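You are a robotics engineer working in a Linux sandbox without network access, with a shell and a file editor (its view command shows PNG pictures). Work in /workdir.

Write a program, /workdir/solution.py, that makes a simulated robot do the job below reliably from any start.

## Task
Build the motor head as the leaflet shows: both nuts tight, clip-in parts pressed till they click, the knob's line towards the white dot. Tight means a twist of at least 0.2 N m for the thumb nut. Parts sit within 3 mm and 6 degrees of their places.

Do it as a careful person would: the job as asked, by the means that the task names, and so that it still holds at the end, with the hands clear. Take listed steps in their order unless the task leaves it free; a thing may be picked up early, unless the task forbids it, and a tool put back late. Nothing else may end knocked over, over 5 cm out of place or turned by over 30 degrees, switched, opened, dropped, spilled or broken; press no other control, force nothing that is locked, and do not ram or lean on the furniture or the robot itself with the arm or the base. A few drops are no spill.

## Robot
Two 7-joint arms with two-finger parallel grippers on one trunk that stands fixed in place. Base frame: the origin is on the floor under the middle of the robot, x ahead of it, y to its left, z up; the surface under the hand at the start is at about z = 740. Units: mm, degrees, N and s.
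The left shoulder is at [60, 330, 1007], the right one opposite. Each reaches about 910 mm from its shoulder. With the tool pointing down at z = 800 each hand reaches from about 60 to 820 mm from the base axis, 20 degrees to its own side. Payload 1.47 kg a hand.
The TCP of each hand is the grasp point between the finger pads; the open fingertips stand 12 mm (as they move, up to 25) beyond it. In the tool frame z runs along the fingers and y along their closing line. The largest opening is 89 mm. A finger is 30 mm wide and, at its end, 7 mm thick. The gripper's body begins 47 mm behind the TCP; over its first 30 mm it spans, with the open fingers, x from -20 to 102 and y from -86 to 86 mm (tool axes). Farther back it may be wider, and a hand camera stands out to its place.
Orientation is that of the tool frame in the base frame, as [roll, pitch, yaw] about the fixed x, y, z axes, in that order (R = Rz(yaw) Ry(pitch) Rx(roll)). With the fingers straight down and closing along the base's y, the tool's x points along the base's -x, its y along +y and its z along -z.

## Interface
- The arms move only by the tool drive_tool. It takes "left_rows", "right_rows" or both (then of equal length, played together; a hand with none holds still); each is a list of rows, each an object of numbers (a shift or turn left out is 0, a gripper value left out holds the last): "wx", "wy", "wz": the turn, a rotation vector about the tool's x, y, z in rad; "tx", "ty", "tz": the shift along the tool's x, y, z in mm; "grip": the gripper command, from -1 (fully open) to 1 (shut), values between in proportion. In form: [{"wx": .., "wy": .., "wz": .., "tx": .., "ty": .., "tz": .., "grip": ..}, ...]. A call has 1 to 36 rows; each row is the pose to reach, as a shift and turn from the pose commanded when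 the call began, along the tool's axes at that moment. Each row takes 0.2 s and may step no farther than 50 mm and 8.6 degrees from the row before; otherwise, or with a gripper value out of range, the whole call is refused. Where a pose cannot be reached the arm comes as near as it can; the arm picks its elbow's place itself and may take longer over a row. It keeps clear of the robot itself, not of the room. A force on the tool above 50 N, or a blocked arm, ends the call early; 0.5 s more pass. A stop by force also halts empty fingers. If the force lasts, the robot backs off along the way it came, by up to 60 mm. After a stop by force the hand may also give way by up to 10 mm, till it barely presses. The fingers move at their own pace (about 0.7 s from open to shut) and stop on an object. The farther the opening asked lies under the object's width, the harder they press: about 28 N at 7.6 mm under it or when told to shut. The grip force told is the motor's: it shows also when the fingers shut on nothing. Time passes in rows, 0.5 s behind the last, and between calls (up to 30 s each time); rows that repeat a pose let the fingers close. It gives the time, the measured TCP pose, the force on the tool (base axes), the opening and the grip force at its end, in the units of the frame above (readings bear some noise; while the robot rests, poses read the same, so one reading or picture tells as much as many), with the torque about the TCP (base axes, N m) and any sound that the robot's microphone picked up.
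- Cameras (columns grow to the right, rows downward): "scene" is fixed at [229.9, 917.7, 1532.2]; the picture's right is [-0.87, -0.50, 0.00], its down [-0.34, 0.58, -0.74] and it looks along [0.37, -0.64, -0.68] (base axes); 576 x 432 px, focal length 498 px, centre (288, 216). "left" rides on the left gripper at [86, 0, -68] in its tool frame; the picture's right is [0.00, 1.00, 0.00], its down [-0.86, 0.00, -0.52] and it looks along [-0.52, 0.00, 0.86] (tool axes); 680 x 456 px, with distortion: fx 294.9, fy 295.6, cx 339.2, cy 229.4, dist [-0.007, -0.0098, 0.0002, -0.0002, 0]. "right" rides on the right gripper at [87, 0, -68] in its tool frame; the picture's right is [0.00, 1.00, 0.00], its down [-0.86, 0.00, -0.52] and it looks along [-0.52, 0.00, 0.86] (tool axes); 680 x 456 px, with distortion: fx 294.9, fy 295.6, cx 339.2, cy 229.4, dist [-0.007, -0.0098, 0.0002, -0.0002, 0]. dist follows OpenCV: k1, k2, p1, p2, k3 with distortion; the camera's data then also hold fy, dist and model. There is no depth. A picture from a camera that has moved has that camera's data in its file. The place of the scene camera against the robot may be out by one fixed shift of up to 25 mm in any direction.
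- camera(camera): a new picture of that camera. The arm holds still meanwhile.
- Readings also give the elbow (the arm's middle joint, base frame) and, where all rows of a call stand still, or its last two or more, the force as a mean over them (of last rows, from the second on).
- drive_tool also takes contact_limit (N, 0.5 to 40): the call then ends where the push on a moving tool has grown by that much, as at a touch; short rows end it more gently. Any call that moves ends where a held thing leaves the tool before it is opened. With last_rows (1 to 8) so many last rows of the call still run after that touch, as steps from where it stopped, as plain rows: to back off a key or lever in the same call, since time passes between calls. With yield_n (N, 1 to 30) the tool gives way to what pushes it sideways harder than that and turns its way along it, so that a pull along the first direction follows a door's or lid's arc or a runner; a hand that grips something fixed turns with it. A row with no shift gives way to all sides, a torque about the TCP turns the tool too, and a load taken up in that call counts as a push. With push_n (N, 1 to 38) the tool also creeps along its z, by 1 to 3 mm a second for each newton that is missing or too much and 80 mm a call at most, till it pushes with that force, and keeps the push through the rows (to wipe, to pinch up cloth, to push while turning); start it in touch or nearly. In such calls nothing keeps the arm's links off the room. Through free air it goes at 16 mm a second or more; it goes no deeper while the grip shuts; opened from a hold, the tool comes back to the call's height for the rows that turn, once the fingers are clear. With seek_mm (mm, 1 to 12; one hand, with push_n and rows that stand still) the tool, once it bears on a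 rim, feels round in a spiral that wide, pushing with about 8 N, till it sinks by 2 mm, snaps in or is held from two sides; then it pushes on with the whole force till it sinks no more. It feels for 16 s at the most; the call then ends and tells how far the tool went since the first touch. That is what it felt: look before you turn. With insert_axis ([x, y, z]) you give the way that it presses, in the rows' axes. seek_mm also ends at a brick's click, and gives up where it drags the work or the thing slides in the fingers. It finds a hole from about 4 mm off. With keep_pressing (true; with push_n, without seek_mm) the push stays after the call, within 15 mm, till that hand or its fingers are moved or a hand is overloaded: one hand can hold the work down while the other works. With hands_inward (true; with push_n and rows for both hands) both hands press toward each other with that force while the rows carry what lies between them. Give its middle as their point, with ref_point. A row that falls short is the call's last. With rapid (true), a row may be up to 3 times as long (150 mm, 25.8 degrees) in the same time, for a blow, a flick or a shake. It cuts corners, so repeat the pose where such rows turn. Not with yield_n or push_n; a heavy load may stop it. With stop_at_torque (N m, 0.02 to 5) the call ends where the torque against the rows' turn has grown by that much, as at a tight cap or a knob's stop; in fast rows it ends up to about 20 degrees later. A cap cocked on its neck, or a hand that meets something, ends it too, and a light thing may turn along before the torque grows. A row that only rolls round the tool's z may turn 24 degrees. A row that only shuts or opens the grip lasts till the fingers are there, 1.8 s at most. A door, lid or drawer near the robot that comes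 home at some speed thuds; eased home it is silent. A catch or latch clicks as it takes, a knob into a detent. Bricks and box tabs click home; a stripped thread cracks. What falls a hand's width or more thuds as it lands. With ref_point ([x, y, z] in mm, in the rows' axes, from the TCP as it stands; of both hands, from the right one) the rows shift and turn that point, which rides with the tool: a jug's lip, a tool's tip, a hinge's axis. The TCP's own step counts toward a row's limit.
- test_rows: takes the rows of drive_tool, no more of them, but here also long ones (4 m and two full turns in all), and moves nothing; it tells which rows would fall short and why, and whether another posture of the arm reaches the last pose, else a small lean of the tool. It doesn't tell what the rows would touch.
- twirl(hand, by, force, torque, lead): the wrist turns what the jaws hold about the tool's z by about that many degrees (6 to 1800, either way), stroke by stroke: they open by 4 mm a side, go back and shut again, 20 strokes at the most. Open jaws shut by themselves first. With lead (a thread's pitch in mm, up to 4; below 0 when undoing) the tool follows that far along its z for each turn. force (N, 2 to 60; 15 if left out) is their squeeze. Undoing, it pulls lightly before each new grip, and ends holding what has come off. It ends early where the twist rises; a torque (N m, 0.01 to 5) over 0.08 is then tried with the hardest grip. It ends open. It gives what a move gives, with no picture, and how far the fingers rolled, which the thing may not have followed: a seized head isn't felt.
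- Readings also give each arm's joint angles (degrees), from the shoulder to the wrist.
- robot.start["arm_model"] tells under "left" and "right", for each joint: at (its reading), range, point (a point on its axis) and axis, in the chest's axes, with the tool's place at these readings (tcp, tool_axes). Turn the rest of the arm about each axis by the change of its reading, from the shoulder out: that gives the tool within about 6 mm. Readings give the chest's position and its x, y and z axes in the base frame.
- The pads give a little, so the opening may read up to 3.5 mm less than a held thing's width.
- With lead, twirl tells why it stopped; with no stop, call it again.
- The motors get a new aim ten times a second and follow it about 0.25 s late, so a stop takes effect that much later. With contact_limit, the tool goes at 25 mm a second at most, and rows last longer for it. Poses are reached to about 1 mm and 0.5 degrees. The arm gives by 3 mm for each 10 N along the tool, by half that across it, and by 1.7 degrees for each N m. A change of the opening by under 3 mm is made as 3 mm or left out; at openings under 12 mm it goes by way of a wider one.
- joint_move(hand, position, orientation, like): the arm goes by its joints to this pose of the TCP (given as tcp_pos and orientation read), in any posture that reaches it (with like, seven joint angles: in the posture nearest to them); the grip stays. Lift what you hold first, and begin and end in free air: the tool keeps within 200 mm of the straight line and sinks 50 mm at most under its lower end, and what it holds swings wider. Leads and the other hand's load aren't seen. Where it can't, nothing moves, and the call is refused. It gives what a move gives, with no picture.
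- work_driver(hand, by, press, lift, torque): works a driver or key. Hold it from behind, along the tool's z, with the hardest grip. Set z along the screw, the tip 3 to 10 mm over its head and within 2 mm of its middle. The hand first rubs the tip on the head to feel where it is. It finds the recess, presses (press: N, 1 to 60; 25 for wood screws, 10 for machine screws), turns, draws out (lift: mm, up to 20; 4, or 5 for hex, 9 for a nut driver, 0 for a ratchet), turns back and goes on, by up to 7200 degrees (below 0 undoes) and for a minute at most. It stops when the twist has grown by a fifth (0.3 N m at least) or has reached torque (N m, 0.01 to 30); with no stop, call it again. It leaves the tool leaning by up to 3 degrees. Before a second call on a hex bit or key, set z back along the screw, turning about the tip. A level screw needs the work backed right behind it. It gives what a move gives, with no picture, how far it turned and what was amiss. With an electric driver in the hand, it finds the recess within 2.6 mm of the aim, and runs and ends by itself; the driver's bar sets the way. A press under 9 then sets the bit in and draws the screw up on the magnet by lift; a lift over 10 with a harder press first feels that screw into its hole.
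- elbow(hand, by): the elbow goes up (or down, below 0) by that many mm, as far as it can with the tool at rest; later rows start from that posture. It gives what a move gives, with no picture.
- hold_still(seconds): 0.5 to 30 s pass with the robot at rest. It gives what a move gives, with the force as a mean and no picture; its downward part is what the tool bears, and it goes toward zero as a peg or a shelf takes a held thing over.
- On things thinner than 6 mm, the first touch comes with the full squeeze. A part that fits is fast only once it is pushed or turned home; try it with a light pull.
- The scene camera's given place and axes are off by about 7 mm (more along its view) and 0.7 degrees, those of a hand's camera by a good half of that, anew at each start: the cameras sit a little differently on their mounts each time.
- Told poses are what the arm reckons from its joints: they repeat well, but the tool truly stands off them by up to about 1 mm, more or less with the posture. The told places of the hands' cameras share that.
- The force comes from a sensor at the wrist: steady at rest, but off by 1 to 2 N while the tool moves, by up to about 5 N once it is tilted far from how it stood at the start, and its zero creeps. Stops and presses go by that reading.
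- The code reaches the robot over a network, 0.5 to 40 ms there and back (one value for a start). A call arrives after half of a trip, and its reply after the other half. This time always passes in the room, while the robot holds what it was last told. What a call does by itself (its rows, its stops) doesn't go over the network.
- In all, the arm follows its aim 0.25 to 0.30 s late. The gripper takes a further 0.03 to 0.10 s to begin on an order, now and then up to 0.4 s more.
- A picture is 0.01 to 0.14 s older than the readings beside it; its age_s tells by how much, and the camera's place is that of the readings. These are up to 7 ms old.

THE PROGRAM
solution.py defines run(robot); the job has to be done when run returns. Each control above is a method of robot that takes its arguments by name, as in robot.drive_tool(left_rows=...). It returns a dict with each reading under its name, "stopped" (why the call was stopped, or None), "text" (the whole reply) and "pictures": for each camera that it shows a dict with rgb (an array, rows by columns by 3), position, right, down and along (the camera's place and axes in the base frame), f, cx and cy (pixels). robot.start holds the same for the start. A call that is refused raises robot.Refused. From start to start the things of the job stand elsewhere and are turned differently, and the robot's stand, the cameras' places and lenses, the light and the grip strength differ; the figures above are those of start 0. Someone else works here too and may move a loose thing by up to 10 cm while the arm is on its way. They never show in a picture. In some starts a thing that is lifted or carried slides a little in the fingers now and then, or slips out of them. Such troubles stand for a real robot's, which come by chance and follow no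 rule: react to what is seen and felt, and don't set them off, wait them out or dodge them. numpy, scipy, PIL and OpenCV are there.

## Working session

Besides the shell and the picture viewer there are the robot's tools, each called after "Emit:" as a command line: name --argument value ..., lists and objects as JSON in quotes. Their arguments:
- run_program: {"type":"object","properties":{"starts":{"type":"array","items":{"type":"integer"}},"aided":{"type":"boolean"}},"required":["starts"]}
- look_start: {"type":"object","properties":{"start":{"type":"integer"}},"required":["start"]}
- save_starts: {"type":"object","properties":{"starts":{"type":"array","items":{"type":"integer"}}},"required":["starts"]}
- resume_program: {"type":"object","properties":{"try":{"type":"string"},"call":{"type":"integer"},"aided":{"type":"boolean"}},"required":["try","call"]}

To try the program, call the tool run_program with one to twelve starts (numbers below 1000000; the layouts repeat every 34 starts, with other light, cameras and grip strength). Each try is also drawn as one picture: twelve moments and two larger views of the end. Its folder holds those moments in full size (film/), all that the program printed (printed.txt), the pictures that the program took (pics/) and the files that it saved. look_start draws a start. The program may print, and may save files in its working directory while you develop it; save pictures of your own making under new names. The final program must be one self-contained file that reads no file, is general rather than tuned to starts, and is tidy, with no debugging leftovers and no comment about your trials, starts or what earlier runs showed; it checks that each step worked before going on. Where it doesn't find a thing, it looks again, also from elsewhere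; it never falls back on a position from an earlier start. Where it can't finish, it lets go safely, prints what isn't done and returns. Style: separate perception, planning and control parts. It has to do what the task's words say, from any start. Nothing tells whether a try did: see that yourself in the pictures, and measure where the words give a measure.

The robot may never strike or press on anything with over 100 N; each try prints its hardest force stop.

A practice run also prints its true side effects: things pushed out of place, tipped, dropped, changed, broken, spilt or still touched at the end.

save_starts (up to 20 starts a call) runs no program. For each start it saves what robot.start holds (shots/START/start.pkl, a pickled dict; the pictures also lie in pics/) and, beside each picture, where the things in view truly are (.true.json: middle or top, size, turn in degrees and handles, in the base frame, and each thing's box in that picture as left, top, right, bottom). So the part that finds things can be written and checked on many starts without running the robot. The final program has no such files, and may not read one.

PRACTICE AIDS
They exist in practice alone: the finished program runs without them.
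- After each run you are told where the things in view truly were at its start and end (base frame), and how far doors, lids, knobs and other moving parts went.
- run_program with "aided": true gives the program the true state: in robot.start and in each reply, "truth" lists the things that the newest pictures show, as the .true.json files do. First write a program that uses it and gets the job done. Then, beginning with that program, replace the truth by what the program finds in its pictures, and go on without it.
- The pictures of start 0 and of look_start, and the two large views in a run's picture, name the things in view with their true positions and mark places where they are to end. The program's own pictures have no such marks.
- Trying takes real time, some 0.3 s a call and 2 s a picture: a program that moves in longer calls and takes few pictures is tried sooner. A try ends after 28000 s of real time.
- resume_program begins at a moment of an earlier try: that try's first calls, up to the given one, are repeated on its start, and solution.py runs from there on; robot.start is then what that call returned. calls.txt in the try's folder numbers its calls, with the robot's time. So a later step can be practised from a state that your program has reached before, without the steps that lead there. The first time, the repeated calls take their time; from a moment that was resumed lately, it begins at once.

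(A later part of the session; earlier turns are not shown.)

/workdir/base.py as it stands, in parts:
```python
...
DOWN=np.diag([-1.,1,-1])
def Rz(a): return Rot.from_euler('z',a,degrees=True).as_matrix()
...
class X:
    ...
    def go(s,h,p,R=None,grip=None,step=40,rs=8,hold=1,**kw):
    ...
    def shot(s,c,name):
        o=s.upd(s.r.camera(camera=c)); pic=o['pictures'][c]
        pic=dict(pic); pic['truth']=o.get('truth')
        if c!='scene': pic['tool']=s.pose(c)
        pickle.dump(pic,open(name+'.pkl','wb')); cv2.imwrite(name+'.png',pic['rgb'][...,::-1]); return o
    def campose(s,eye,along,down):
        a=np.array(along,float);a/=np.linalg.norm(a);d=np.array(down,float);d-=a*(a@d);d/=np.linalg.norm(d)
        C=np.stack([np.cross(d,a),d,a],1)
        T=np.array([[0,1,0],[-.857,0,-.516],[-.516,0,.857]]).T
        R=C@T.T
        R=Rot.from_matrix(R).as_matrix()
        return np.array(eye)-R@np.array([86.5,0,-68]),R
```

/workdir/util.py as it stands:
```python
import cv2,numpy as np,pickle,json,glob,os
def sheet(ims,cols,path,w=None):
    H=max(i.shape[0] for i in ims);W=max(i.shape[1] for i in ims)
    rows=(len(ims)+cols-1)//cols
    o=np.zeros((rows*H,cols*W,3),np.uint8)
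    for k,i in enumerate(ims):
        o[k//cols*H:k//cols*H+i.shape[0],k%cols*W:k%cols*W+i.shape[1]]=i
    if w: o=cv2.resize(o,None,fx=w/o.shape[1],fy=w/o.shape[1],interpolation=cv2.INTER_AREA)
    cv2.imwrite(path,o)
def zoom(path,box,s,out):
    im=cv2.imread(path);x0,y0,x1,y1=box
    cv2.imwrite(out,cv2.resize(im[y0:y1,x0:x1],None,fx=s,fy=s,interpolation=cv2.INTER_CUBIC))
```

```bash
cd /workdir; ls runs/003_start0 runs/003_start0/*/; head -30 runs/003_start0/printed.txt; cat runs/003_start0/calls.txt | head -5; python3 -c "
from util import *
fs=['leaf_235_70','leaf_145_70','leaf_145_165','leaf_70_70']
import glob
sheet([cv2.resize(cv2.imread(glob.glob('runs/003_start0/**/'+f+'.png',recursive=True)[0])[::-1,::-1],None,fx=1.5,fy=1.5,interpolation=cv2.INTER_CUBIC) for f in fs],2,'v/a.png')
"
```

```text
runs/003_start0:
calls.txt
film
film.png
leaf_145_165.pkl
leaf_145_165.png
leaf_145_265.pkl
leaf_145_265.png
leaf_145_360.pkl
leaf_145_360.png
leaf_145_70.pkl
leaf_145_70.png
leaf_235_165.pkl
leaf_235_165.png
leaf_235_265.pkl
leaf_235_265.png
leaf_235_360.pkl
leaf_235_360.png
leaf_235_70.pkl
leaf_235_70.png
leaf_70_165.pkl
leaf_70_165.png
leaf_70_265.pkl
leaf_70_265.png
leaf_70_360.pkl
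leaf_70_360.png
leaf_70_70.pkl
leaf_70_70.png
pics
printed.txt
solution.py

runs/003_start0/film/:
00_0s.png
01_0s.png
02_8s.png
03_8s.png
04_8s.png
05_14s.png
06_14s.png
07_19s.png
08_19s.png
09_19s.png
10_20s.png
11_20s.png

runs/003_start0/pics/:
000_left.json
000_left.png
000_right.json
000_right.png
000_scene.json
000_scene.png
005_left.json
005_left.png
007_left.json
007_left.png
009_left.json
009_left.png
011_left.json
011_left.png
013_left.json
013_left.png
015_left.json
015_left.png
018_left.json
018_left.png
020_left.json
020_left.png
022_left.json
022_left.png
024_left.json
024_left.png
027_left.json
027_left.png
029_left.json
029_left.png
go right [ 430. -400. 1030.] err [ 0.3 -0.4  0.4] 0.0 None F [-0.1, -0.1, -0.1] w 88.8 [63.5, -43.0, -54.9, 124.0, -34.1, 85.2, -159.5]
time: 2.1
left_tcp_pos: [429.1, 173.3, 1033.5]
left_orientation: [-180.0, 0.0, -180.0]
left_ft_force: [0.1, -0.1, 0.0]
left_wrist_torque: [0.01, 0.01, 0.0]
left_grip_width: 88.8
left_grip_force: 0.0
left_joint angles: [39.4, -15.6, -14.4, 121.5, -4.0, 73.6, -153.4]
left_elbow: [44.8, 358.9, 1303.0]
right_tcp_pos: [430.3, -400.4, 1030.4]
right_orientation: [180.0, 0.0, -179.9]
right_ft_force: [-0.1, -0.1, -0.1]
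right_wrist_torque: [0.02, -0.01, 0.0]
right_grip_width: 88.8
right_grip_force: 0.0
right_joint angles: [63.5, -43.0, -54.9, 124.0, -34.1, 85.2, -159.5]
right_elbow: [19.0, -507.9, 1242.0]
right joints allow a turn about the tool's z of: [360.0, -50.0]
chest position: [0.0, -0.1, 1006.9]
chest axes: [[1.0, -0.0001, 0.0], [0.0001, 1.0, 0.0], [0.0, 0.0, 1.0]] ['stopped', 'text', 'time', 'left_tcp_pos', 'left_orientation', 'left_ft_force', 'left_wrist_torque', 'left_grip_width', 'left_grip_force', 'left_joint angles', 'left_elbow', 'right_tcp_pos', 'right_orientation', 'right_ft_force', 'right_wrist_torque', 'right_grip_width', 'right_grip_force', 'right_joint angles', 'right_elbow', "right joints allow a turn about the tool's z of", 'chest position', 'chest axes', 'truth', 'pictures'] []
go left [ 560.  150. 1100.] err [0.9 0.  0. ] 0.1 None F [0.1, 0.1, -0.1] w 88.8 [35.1, 12.3, -18.1, 80.5, 3.8, 87.9, -162.8]
go left [ 860.78  199.69 1002.87] err [-2.68 -0.49  0.23] 0.55 None F [0.2, -0.3, -0.3] w 88.8 [7.4, 66.2, 22.5, 20.3, -30.7, 67.1, -158.9]
go left [ 868.29  104.97 1002.87] err [-10.69  93.93   0.33] 0.45 None F [0.1, -0.3, 0.0] w 88.8 [6.9, 65.1, 22.6, 22.4, -30.8, 66.5, -158.4]
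go left [ 876.19    5.27 1002.87] err [-18.89 189.03   0.23] 0.55 None F [0.1, -0.3, -0.2] w 88.8 [7.0, 64.8, 23.0, 23.0, -31.4, 66.1, -157.8]
go left [ 883.69  -89.44 1002.87] err [-27.09 280.74   0.13] 0.55 None F [0.0, -0.3, -0.2] w 88.8 [7.5, 63.7, 19.9, 24.8, -28.6, 65.2, -157.7]
go left [838.69 -92.95 924.93] err [ 14.31 260.85  71.47] 0.55 None F [-0.1, -0.9, -0.1] w 88.8 [10.0, 65.8, 19.9, 21.8, -29.5, 66.2, -156.1]
go left [831.19   1.76 924.93] err [ 12.21 111.54  45.07] 0.44 None F [0.7, -0.8, -0.5] w 88.8 [17.7, 65.1, 1.9, 26.3, -14.4, 61.7, -153.6]
go left [823.29 101.46 924.93] err [0.11 0.94 0.87] 0.28 None F [0.2, -0.6, -0.2] w 88.8 [18.1, 54.0, 1.7, 53.1, -16.9, 47.0, -147.9]
go left [815.78 196.18 924.93] err [ 0.32 -0.38  0.67] 0.3 None F [0.2, -0.7, -0.3] w 88.8 [9.3, 44.5, 3.5, 70.0, -16.5, 38.8, -153.8]
1 2.1 s drive_tool
2 3.7 s drive_tool
3 7.6 s drive_tool
4 7.6 s camera
5 8.4 s drive_tool
```

View /workdir/v/a.png

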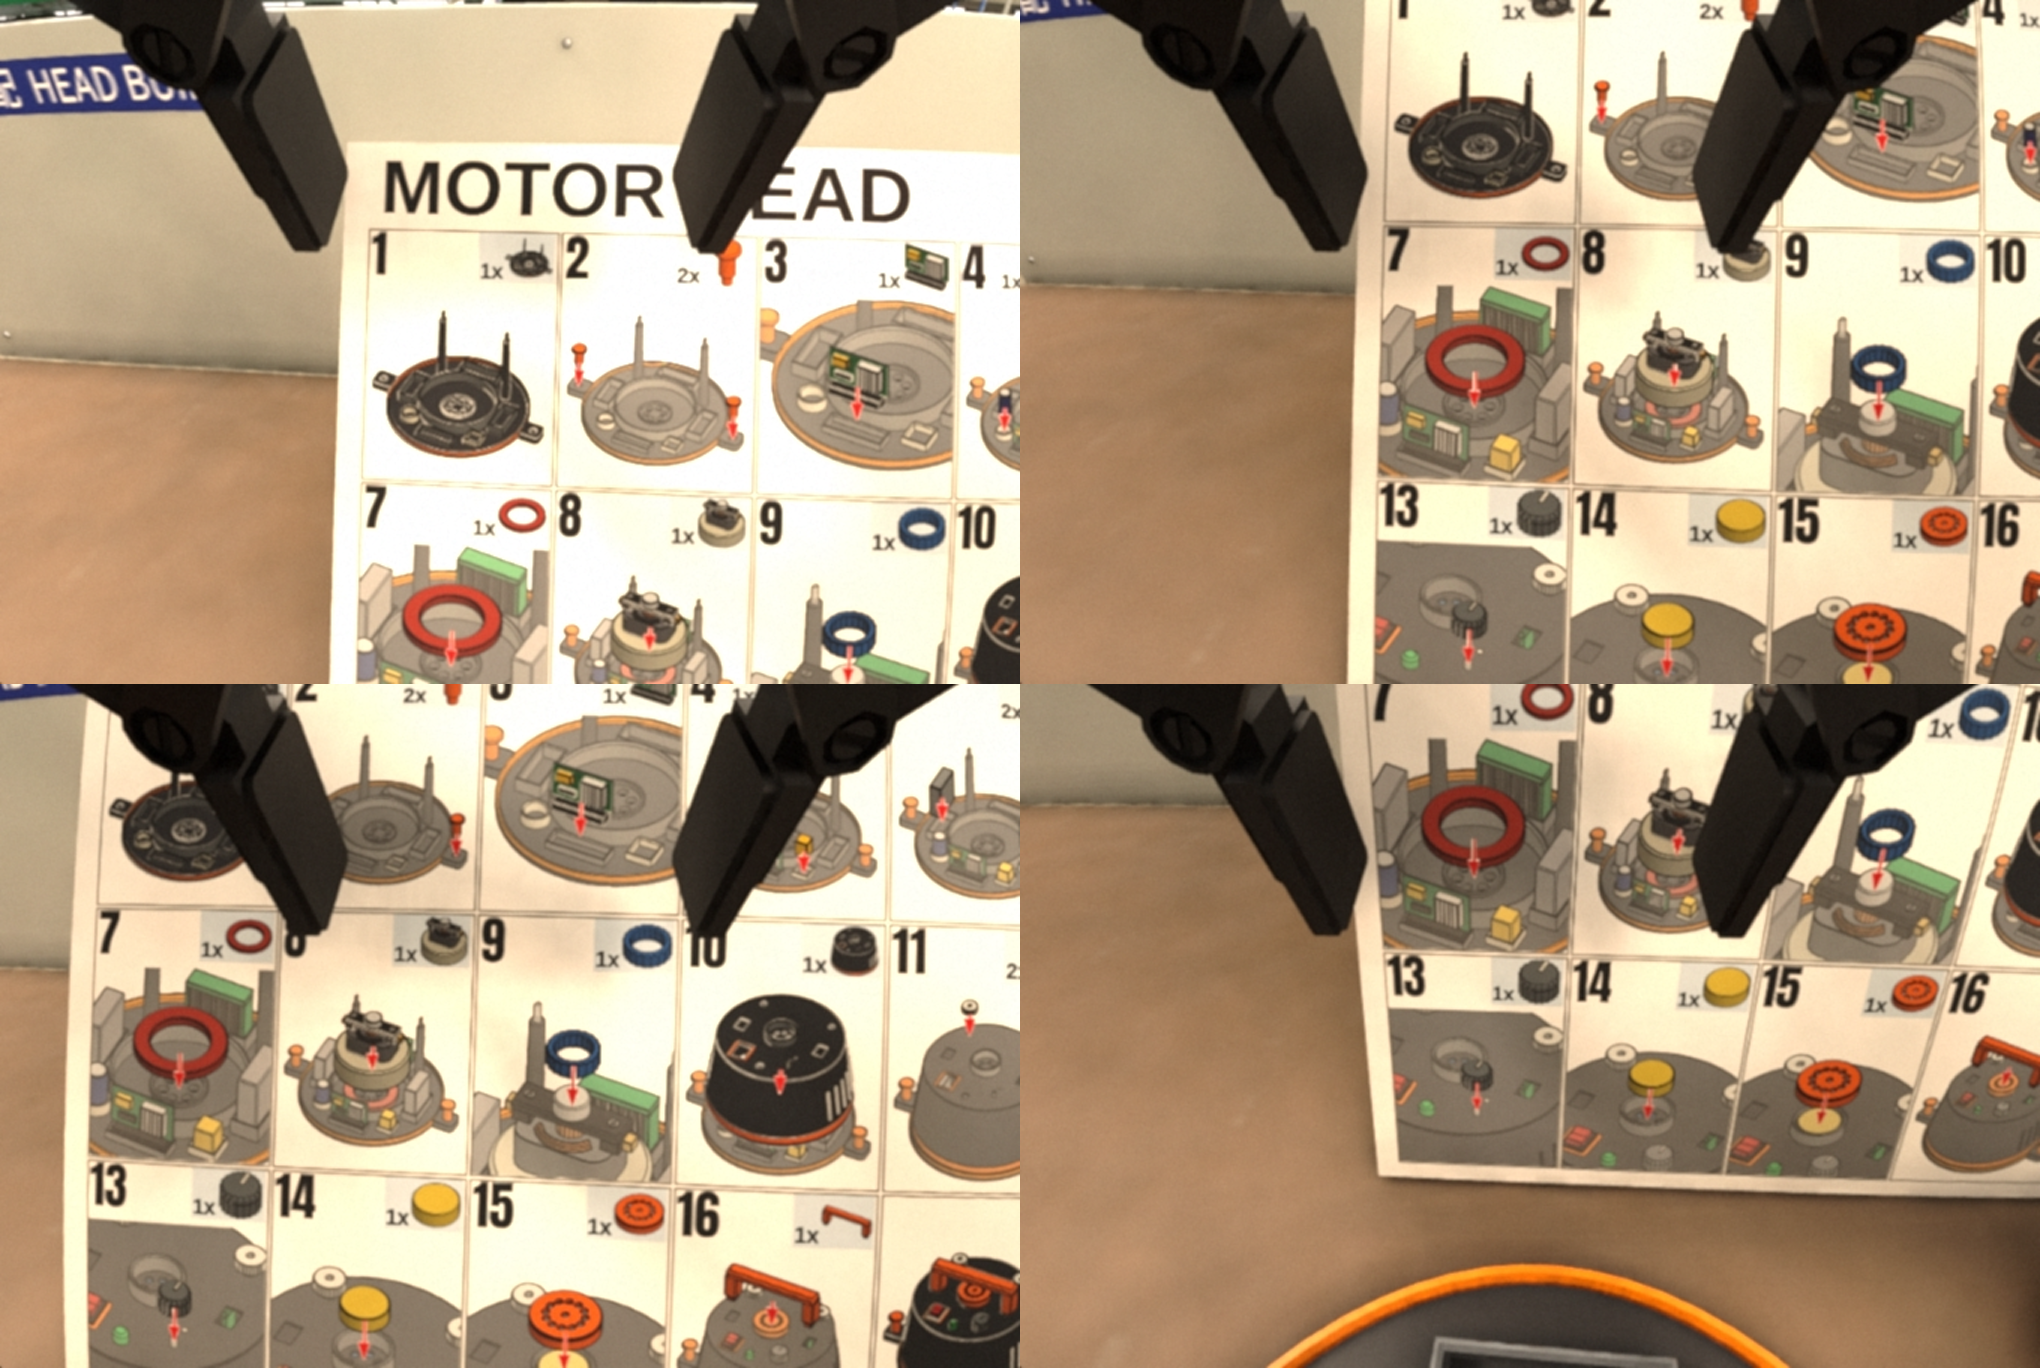

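```bash
cd /workdir; cat base.py > solution.py; cat >> solution.py <<'E'
def run(robot):
    x=X(robot)
    o=x.go('left',[430,450,1080])
    n=np.array([-.864,-.068,.5]); up=np.array([.5,.039,.866]); side=np.array([.079,-.997,0]); o0=np.array([759,262,742.])
    k=0
    x.go('right',[560,-200,1100])
    for v,u in ((200,385),(200,320),(200,260),(135,260),(135,320),(135,385),(70,385),(70,320)):
            c=o0+side*u+up*v
            al=-n+side*(-.25)+(np.array([0,0,-.25]) if v<100 else 0)
            al=al/np.linalg.norm(al)
            p,R=x.campose(c-al*(140 if v>100 else 150),al,up)
            x.go('right',p,R)
            o=x.shot('right',f'leaf_{v}_{u}')
E
```

```text
(no output)
```

Emit:
run_program --starts '[0]' --aided true

```text
start 0: the program ran to its end; ended at 15 s after 18 calls; force stops 0; side effects: none; picture: runs/004_start0/film.png
truly, at the start (base frame, mm): head deck middle [606.0, 180.0, 818.0], turned -90.0 degrees; motor gasket middle [754.0, -288.0, 745.0], turned -37.0 degrees; built motor middle [680.0, -73.0, 796.0], turned 92.0 degrees; motor mount middle [646.0, -264.0, 747.0], turned -117.0 degrees; exhaust filter middle [510.0, -93.0, 770.0], turned 38.0 degrees; head cover middle [660.0, 585.0, 814.0], turned -179.0 degrees; air filter pad middle [473.0, 495.0, 747.0], turned -51.0 degrees; silencer block middle [475.0, -321.0, 773.0], turned 29.0 degrees; silencer block middle [611.0, -183.0, 773.0], turned -74.0 degrees; cord post middle [532.0, 409.0, 749.0], turned 167.0 degrees; cord post middle [395.0, 159.0, 749.0], turned 72.0 degrees; speed board middle [588.0, -53.0, 768.0], turned -90.0 degrees; round capacitor middle [487.0, -11.0, 751.0], turned -101.0 degrees; square relay middle [492.0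, -165.0, 751.0], turned 164.0 degrees; thumb nut middle [604.0, 423.0, 749.0], turned -29.0 degrees; thumb nut middle [432.0, 51.0, 749.0], turned 19.0 degrees
truly, at the end (base frame, mm): head deck middle [606.0, 180.0, 818.0], turned -90.0 degrees; motor gasket middle [754.0, -288.0, 745.0], turned -37.0 degrees; built motor middle [680.0, -73.0, 796.0], turned 92.0 degrees; motor mount middle [646.0, -264.0, 747.0], turned -117.0 degrees; exhaust filter middle [510.0, -93.0, 770.0], turned 38.0 degrees; head cover middle [660.0, 585.0, 814.0], turned -179.0 degrees; air filter pad middle [473.0, 495.0, 747.0], turned -51.0 degrees; silencer block middle [475.0, -321.0, 773.0], turned 29.0 degrees; silencer block middle [611.0, -183.0, 773.0], turned -74.0 degrees; cord post middle [532.0, 409.0, 749.0], turned 167.0 degrees; cord post middle [395.0, 159.0, 749.0], turned 72.0 degrees; speed board middle [588.0, -53.0, 768.0], turned -90.0 degrees; round capacitor middle [487.0, -11.0, 751.0], turned -101.0 degrees; square relay middle [492.0, -165.0, 751.0], turned 164.0 degrees; thumb nut middle [604.0, 423.0, 749.0], turned -29.0 degrees; thumb nut middle [432.0, 51.0, 749.0], turned 19.0 degrees
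go left [ 430.  450. 1080.] err [-0.3  0.3 -0.1] 0.0 None F [0.0, 0.1, 0.0] w 88.8 [49.0, -32.1, -50.4, 114.9, -24.2, 87.2, -175.4]
go right [ 560. -200. 1100.] err [ 0.6 -0.6  0.3] 0.14 None F [0.1, 0.0, 0.2] w 88.8 [67.5, 15.9, -63.4, 84.5, 14.2, 88.3, -175.6]
go right [ 878.47 -123.96  967.  ] err [-38.07  -8.54  13.9 ] 3.91 None F [-0.1, 0.1, -0.3] w 88.8 [6.4, 67.2, 31.1, 22.5, -23.6, 66.7, -176.1]
go right [873.34 -59.16 967.  ] err [-32.84 -72.24  13.3 ] 3.73 None F [-0.1, 0.0, 0.1] w 88.8 [4.8, 65.1, 32.0, 27.2, -24.3, 64.5, -175.1]
go right [868.6    0.66 967.  ] err [ -27.2  -130.06   12.8 ] 3.56 None F [-0.3, -0.1, 0.1] w 88.8 [6.6, 67.5, 31.7, 22.3, -24.4, 66.3, -175.8]
go right [836.1   -1.87 910.71] err [ -1.1  -32.03  17.59] 0.48 None F [-0.1, 0.0, 0.2] w 88.8 [14.4, 73.1, 29.4, 21.8, -26.0, 57.8, -170.2]
go right [840.84 -61.69 910.71] err [-1.04  0.39 -0.31] 0.32 None F [-1.2, 0.0, 1.8] w 89.6 [4.5, 68.1, 39.0, 38.7, -36.1, 50.4, -166.7]
go right [ 845.97 -126.5   910.71] err [ 0.03  0.9  -0.11] 0.39 None F [-1.1, 0.4, 1.1] w 89.2 [-4.7, 64.2, 41.1, 48.1, -34.5, 47.4, -171.0]
go right [ 815.57 -128.35  862.46] err [ 0.43 -0.45 -1.46] 0.3 None F [0.0, 0.2, 0.2] w 88.8 [-2.9, 66.2, 39.3, 46.7, -33.3, 56.4, -170.4]
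go right [810.43 -63.54 862.46] err [ 0.87 -0.06  0.44] 0.24 None F [-0.2, 0.1, -0.1] w 88.8 [9.7, 74.3, 36.8, 27.3, -32.7, 63.9, -169.2]
```

```bash
cd /workdir; python3 -c "
from util import *
fs=['leaf_200_385','leaf_135_260','leaf_135_385','leaf_70_385']
import glob
sheet([cv2.resize(cv2.imread(glob.glob('runs/004_start0/**/'+f+'.png',recursive=True)[0])[::-1,::-1],None,fx=1.5,fy=1.5,interpolation=cv2.INTER_CUBIC) for f in fs],2,'v/a.png')
"
```

```text
(no output)
```

View /workdir/v/a.png

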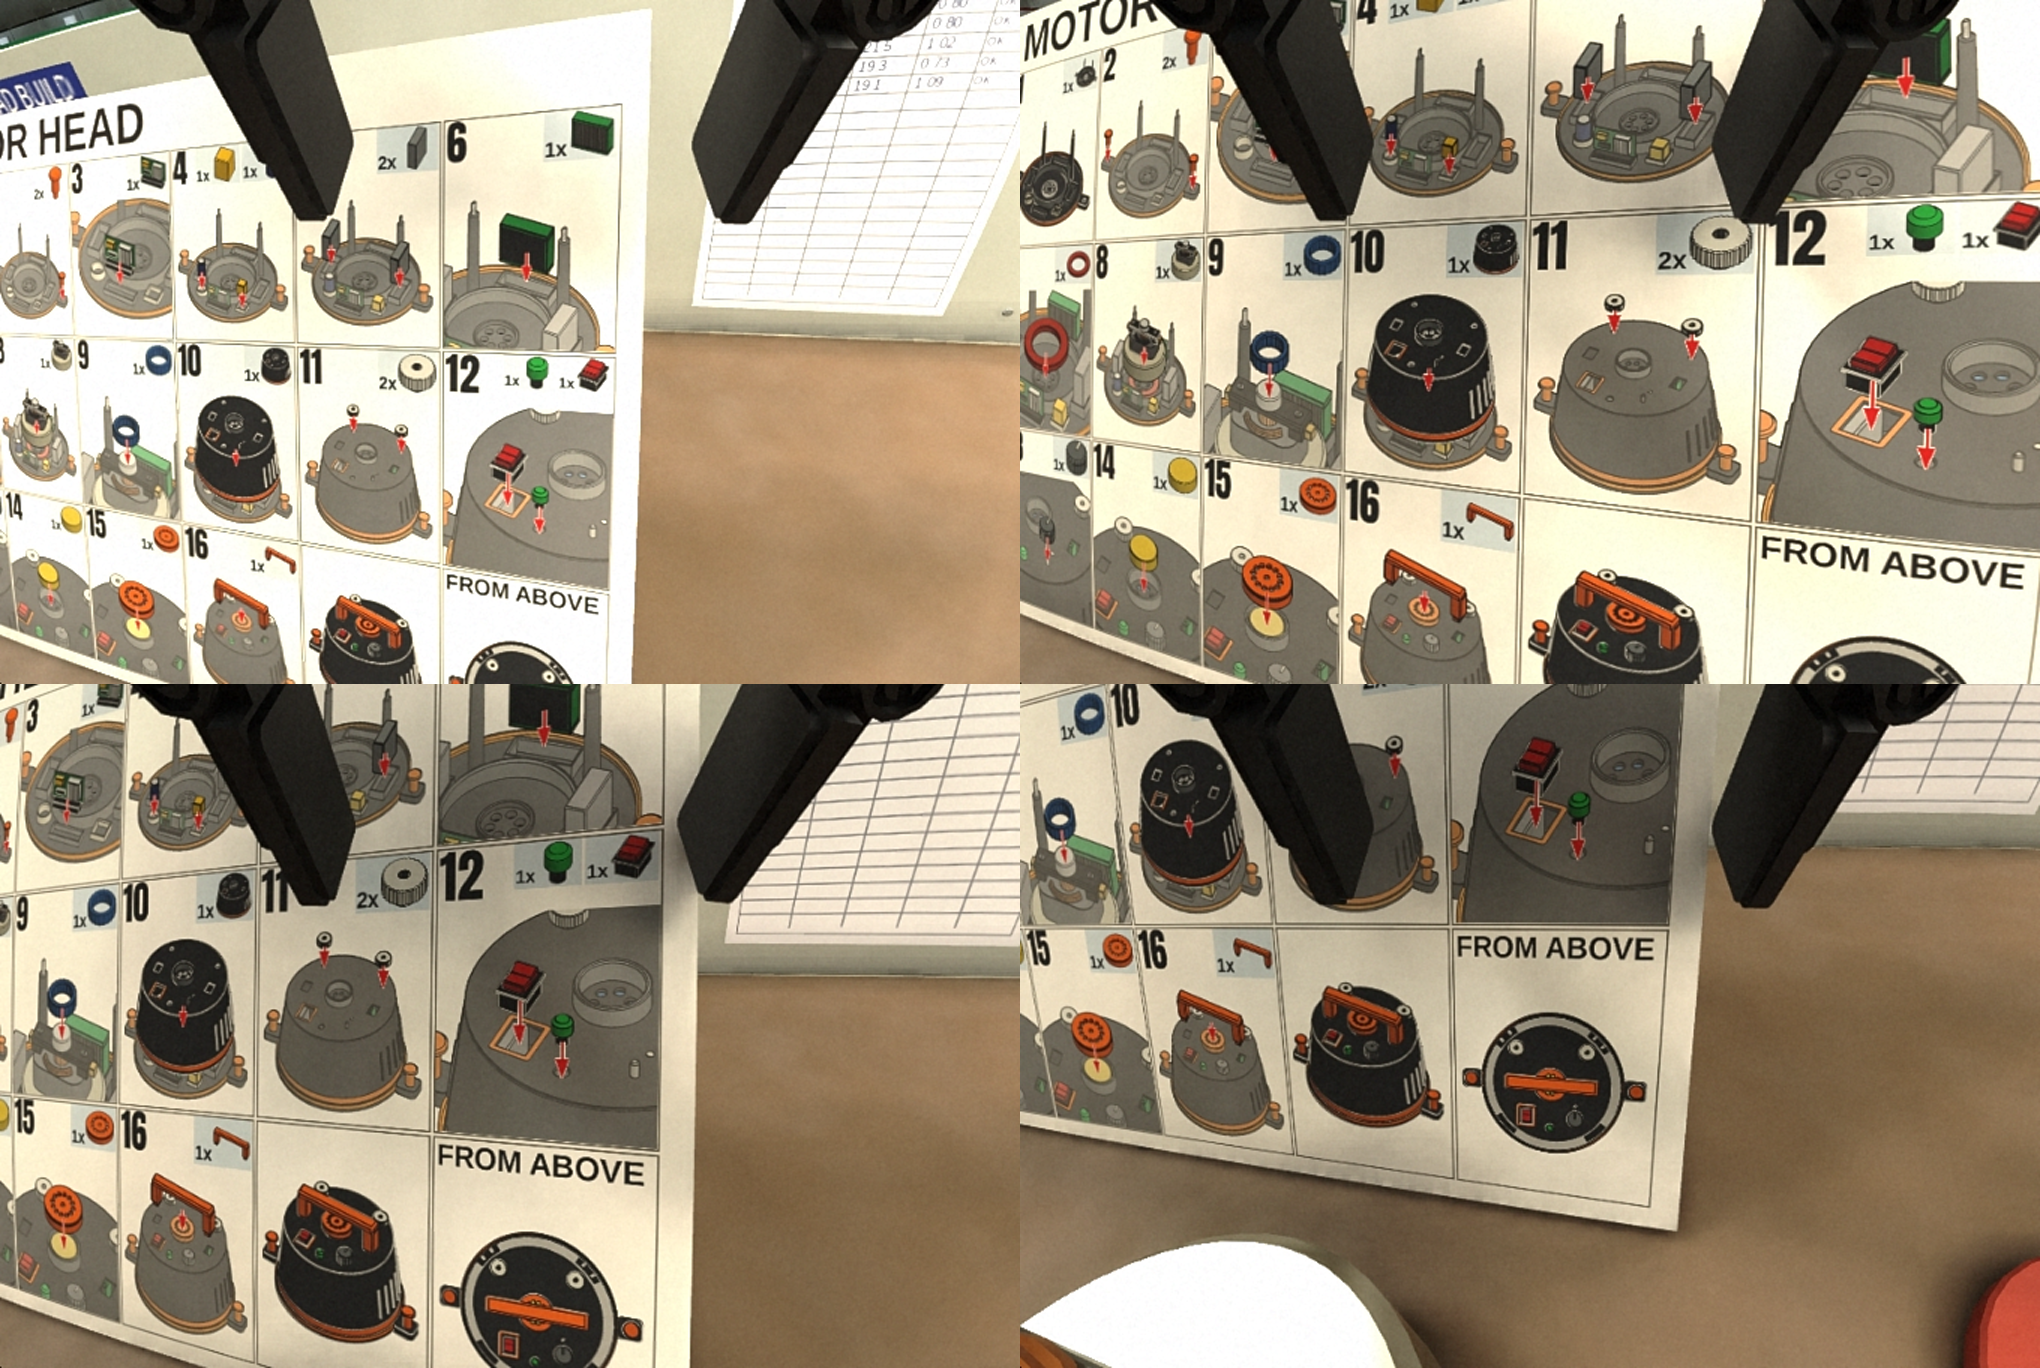

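```bash
cd /workdir; cat base.py > solution.py; cat >> solution.py <<'E'
def look(x,h,name,c,dist,tilt=0,az=0):
    al=Rz(az)@np.array([np.sin(np.radians(tilt)),0,-np.cos(np.radians(tilt))])
    p,R=x.campose(np.array(c)-al*dist,al,Rz(az)@np.array([1,0,0.]))
    x.go(h,p,R); o=x.shot(h,name)
    print(name,[t['name'] for t in o['truth']] if isinstance(o['truth'],list) else o['truth'])
def run(robot):
    x=X(robot)
    print(robot.start['truth'])
    look(x,'right','r_a',(520,-250,750),220,25)
    look(x,'right','r_b',(680,-260,750),200,25)
    look(x,'right','r_c',(680,-73,850),160,25)
    look(x,'right','r_c2',(680,-73,820),190,45,60)
    look(x,'right','r_d',(540,-50,760),200,15)
    look(x,'right','r_e',(520,-30,760),160,40)
    look(x,'right','r_f',(440,-90,760),190,25)
    x.go('right',[430,-400,1030],DOWN)
    look(x,'left','l_a',(590,180,760),270,10)
    look(x,'left','l_b',(560,180,760),190,31)
    look(x,'left','l_c',(440,180,760),170,15)
    look(x,'left','l_d',(480,430,750),170,15)
    look(x,'left','l_e',(470,430,750),150,45)
    look(x,'left','l_f',(450,560,750),170,25)
    x.go('left',[560,560,1030],DOWN)
    look(x,'left','l_g',(650,585,880),170,20)
    look(x,'left','l_h',(650,585,880),170,45)
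E
```

```text
(no output)
```

Emit:
run_program --starts '[0]' --aided true

```text
start 0: the program ran to its end; ended at 33 s after 32 calls; force stops 0; side effects: none; picture: runs/005_start0/film.png
truly, at the start (base frame, mm): head deck middle [606.0, 180.0, 818.0], turned -90.0 degrees; motor gasket middle [754.0, -288.0, 745.0], turned -37.0 degrees; built motor middle [680.0, -73.0, 796.0], turned 92.0 degrees; motor mount middle [646.0, -264.0, 747.0], turned -117.0 degrees; exhaust filter middle [510.0, -93.0, 770.0], turned 38.0 degrees; head cover middle [660.0, 585.0, 814.0], turned -179.0 degrees; air filter pad middle [473.0, 495.0, 747.0], turned -51.0 degrees; silencer block middle [475.0, -321.0, 773.0], turned 29.0 degrees; silencer block middle [611.0, -183.0, 773.0], turned -74.0 degrees; cord post middle [532.0, 409.0, 749.0], turned 167.0 degrees; cord post middle [395.0, 159.0, 749.0], turned 72.0 degrees; speed board middle [588.0, -53.0, 768.0], turned -90.0 degrees; round capacitor middle [487.0, -11.0, 751.0], turned -101.0 degrees; square relay middle [492.0, -165.0, 751.0], turned 164.0 degrees; thumb nut middle [604.0, 423.0, 749.0], turned -29.0 degrees; thumb nut middle [432.0, 51.0, 749.0], turned 19.0 degrees
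truly, at the end (base frame, mm): head deck middle [606.0, 180.0, 818.0], turned -90.0 degrees; motor gasket middle [754.0, -288.0, 745.0], turned -37.0 degrees; built motor middle [680.0, -73.0, 796.0], turned 92.0 degrees; motor mount middle [646.0, -264.0, 747.0], turned -117.0 degrees; exhaust filter middle [510.0, -93.0, 770.0], turned 38.0 degrees; head cover middle [660.0, 585.0, 814.0], turned -179.0 degrees; air filter pad middle [473.0, 495.0, 747.0], turned -51.0 degrees; silencer block middle [475.0, -321.0, 773.0], turned 29.0 degrees; silencer block middle [611.0, -183.0, 773.0], turned -74.0 degrees; cord post middle [532.0, 409.0, 749.0], turned 167.0 degrees; cord post middle [395.0, 159.0, 749.0], turned 72.0 degrees; speed board middle [588.0, -53.0, 768.0], turned -90.0 degrees; round capacitor middle [487.0, -11.0, 751.0], turned -101.0 degrees; square relay middle [492.0, -165.0, 751.0], turned 164.0 degrees; thumb nut middle [604.0, 423.0, 749.0], turned -29.0 degrees; thumb nut middle [432.0, 51.0, 749.0], turned 19.0 degrees
, 'thumb nut']
go left [460.33 180.   834.94] err [-0.23  0.2   0.16] 0.49 None F [0.2, -0.2, 0.1] w 88.8 [37.4, 14.4, -20.1, 121.3, 11.1, 60.7, -169.6]
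l_c ['head deck', 'motor gasket', 'built motor', 'motor mount', 'exhaust filter', 'head cover', 'air filter pad', 'silencer block', 'silencer block', 'cord post', 'cord post', 'speed board', 'round capacitor', 'square relay', 'thumb nut', 'thumb nut']
go left [500.33 430.   824.94] err [ 0.97 -0.1   0.06] 0.05 None F [0.2, 0.2, 0.1] w 88.8 [-51.5, 26.1, 44.0, 114.0, -22.1, 65.2, -175.4]
l_d ['head deck', 'motor gasket', 'built motor', 'motor mount', 'exhaust filter', 'head cover', 'air filter pad', 'silencer block', 'silencer block', 'cord post', 'cord post', 'speed board', 'round capacitor', 'square relay', 'thumb nut', 'thumb nut']
go left [464.27 430.   810.92] err [-0.57  0.1  -0.62] 0.11 None F [0.1, -0.3, 0.0] w 88.8 [-102.6, 13.7, 82.4, 150.0, -30.1, 17.2, -174.0]
l_e ['head deck', 'motor gasket', 'built motor', 'motor mount', 'exhaust filter', 'head cover', 'air filter pad', 'silencer block', 'silencer block', 'cord post', 'cord post', 'speed board', 'round capacitor', 'square relay', 'thumb nut', 'thumb nut']
go left [457.   560.   827.33] err [ 0.5   0.1  -0.03] 0.33 None F [0.1, -0.2, -0.3] w 88.8 [-96.3, 40.9, 74.9, 120.6, -47.4, 64.1, -175.6]
l_f ['head deck', 'motor gasket', 'built motor', 'motor mount', 'exhaust filter', 'head cover', 'air filter pad', 'silencer block', 'silencer block', 'cord post', 'cord post', 'speed board', 'round capacitor', 'square relay', 'thumb nut', 'thumb nut']
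go left [ 560.  560. 1030.] err [ 0.  -0.8  0.4] 0.17 None F [0.0, 0.0, -0.1] w 88.8 [-81.9, 47.1, 89.9, 85.3, -47.3, 93.2, -175.6]
go left [663.72 585.   956.43] err [-37.92  -9.    26.87] 4.05 None F [-0.2, 0.3, -0.1] w 88.8 [-54.6, 74.2, 106.7, 55.6, -85.2, 119.5, -175.5]
l_g ['head deck', 'motor gasket', 'built motor', 'motor mount', 'exhaust filter', 'head cover', 'air filter pad', 'silencer block', 'silencer block', 'cord post', 'cord post', 'speed board', 'round capacitor', 'square relay', 'thumb nut', 'thumb nut']
go left [630.13 585.   955.06] err [-0.23  0.1   0.94] 0.11 None F [-0.1, -0.1, -0.3] w 88.8 [-76.6, 87.3, 112.8, 89.5, -90.6, 99.1, -167.1]
l_h ['head deck', 'motor gasket', 'built motor', 'motor mount', 'exhaust filter', 'head cover', 'air filter pad', 'silencer block', 'silencer block', 'cord post', 'cord post', 'speed board', 'round capacitor', 'square relay', 'thumb nut', 'thumb nut']
```

```bash
cd /workdir; cat >> util.py <<'E'
def views(run,fs,cols=2,s=1.5,out='v/a.png',flip=True):
    ims=[]
    for f in fs:
        im=cv2.imread(glob.glob(f'runs/{run}*/**/'+f+'.png',recursive=True)[0])
        if flip: im=im[::-1,::-1]
        ims.append(cv2.resize(im,None,fx=s,fy=s,interpolation=cv2.INTER_CUBIC))
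    sheet(ims,cols,out)
E
python3 -c "
from util import *
views('005',['r_a','r_b','r_c','r_c2','r_d','r_e'],s=1.4)
views('005',['l_a','l_b','l_c','l_e','l_f','l_g'],s=1.4,out='v/b.png')
"
```

```text
(no output)
```

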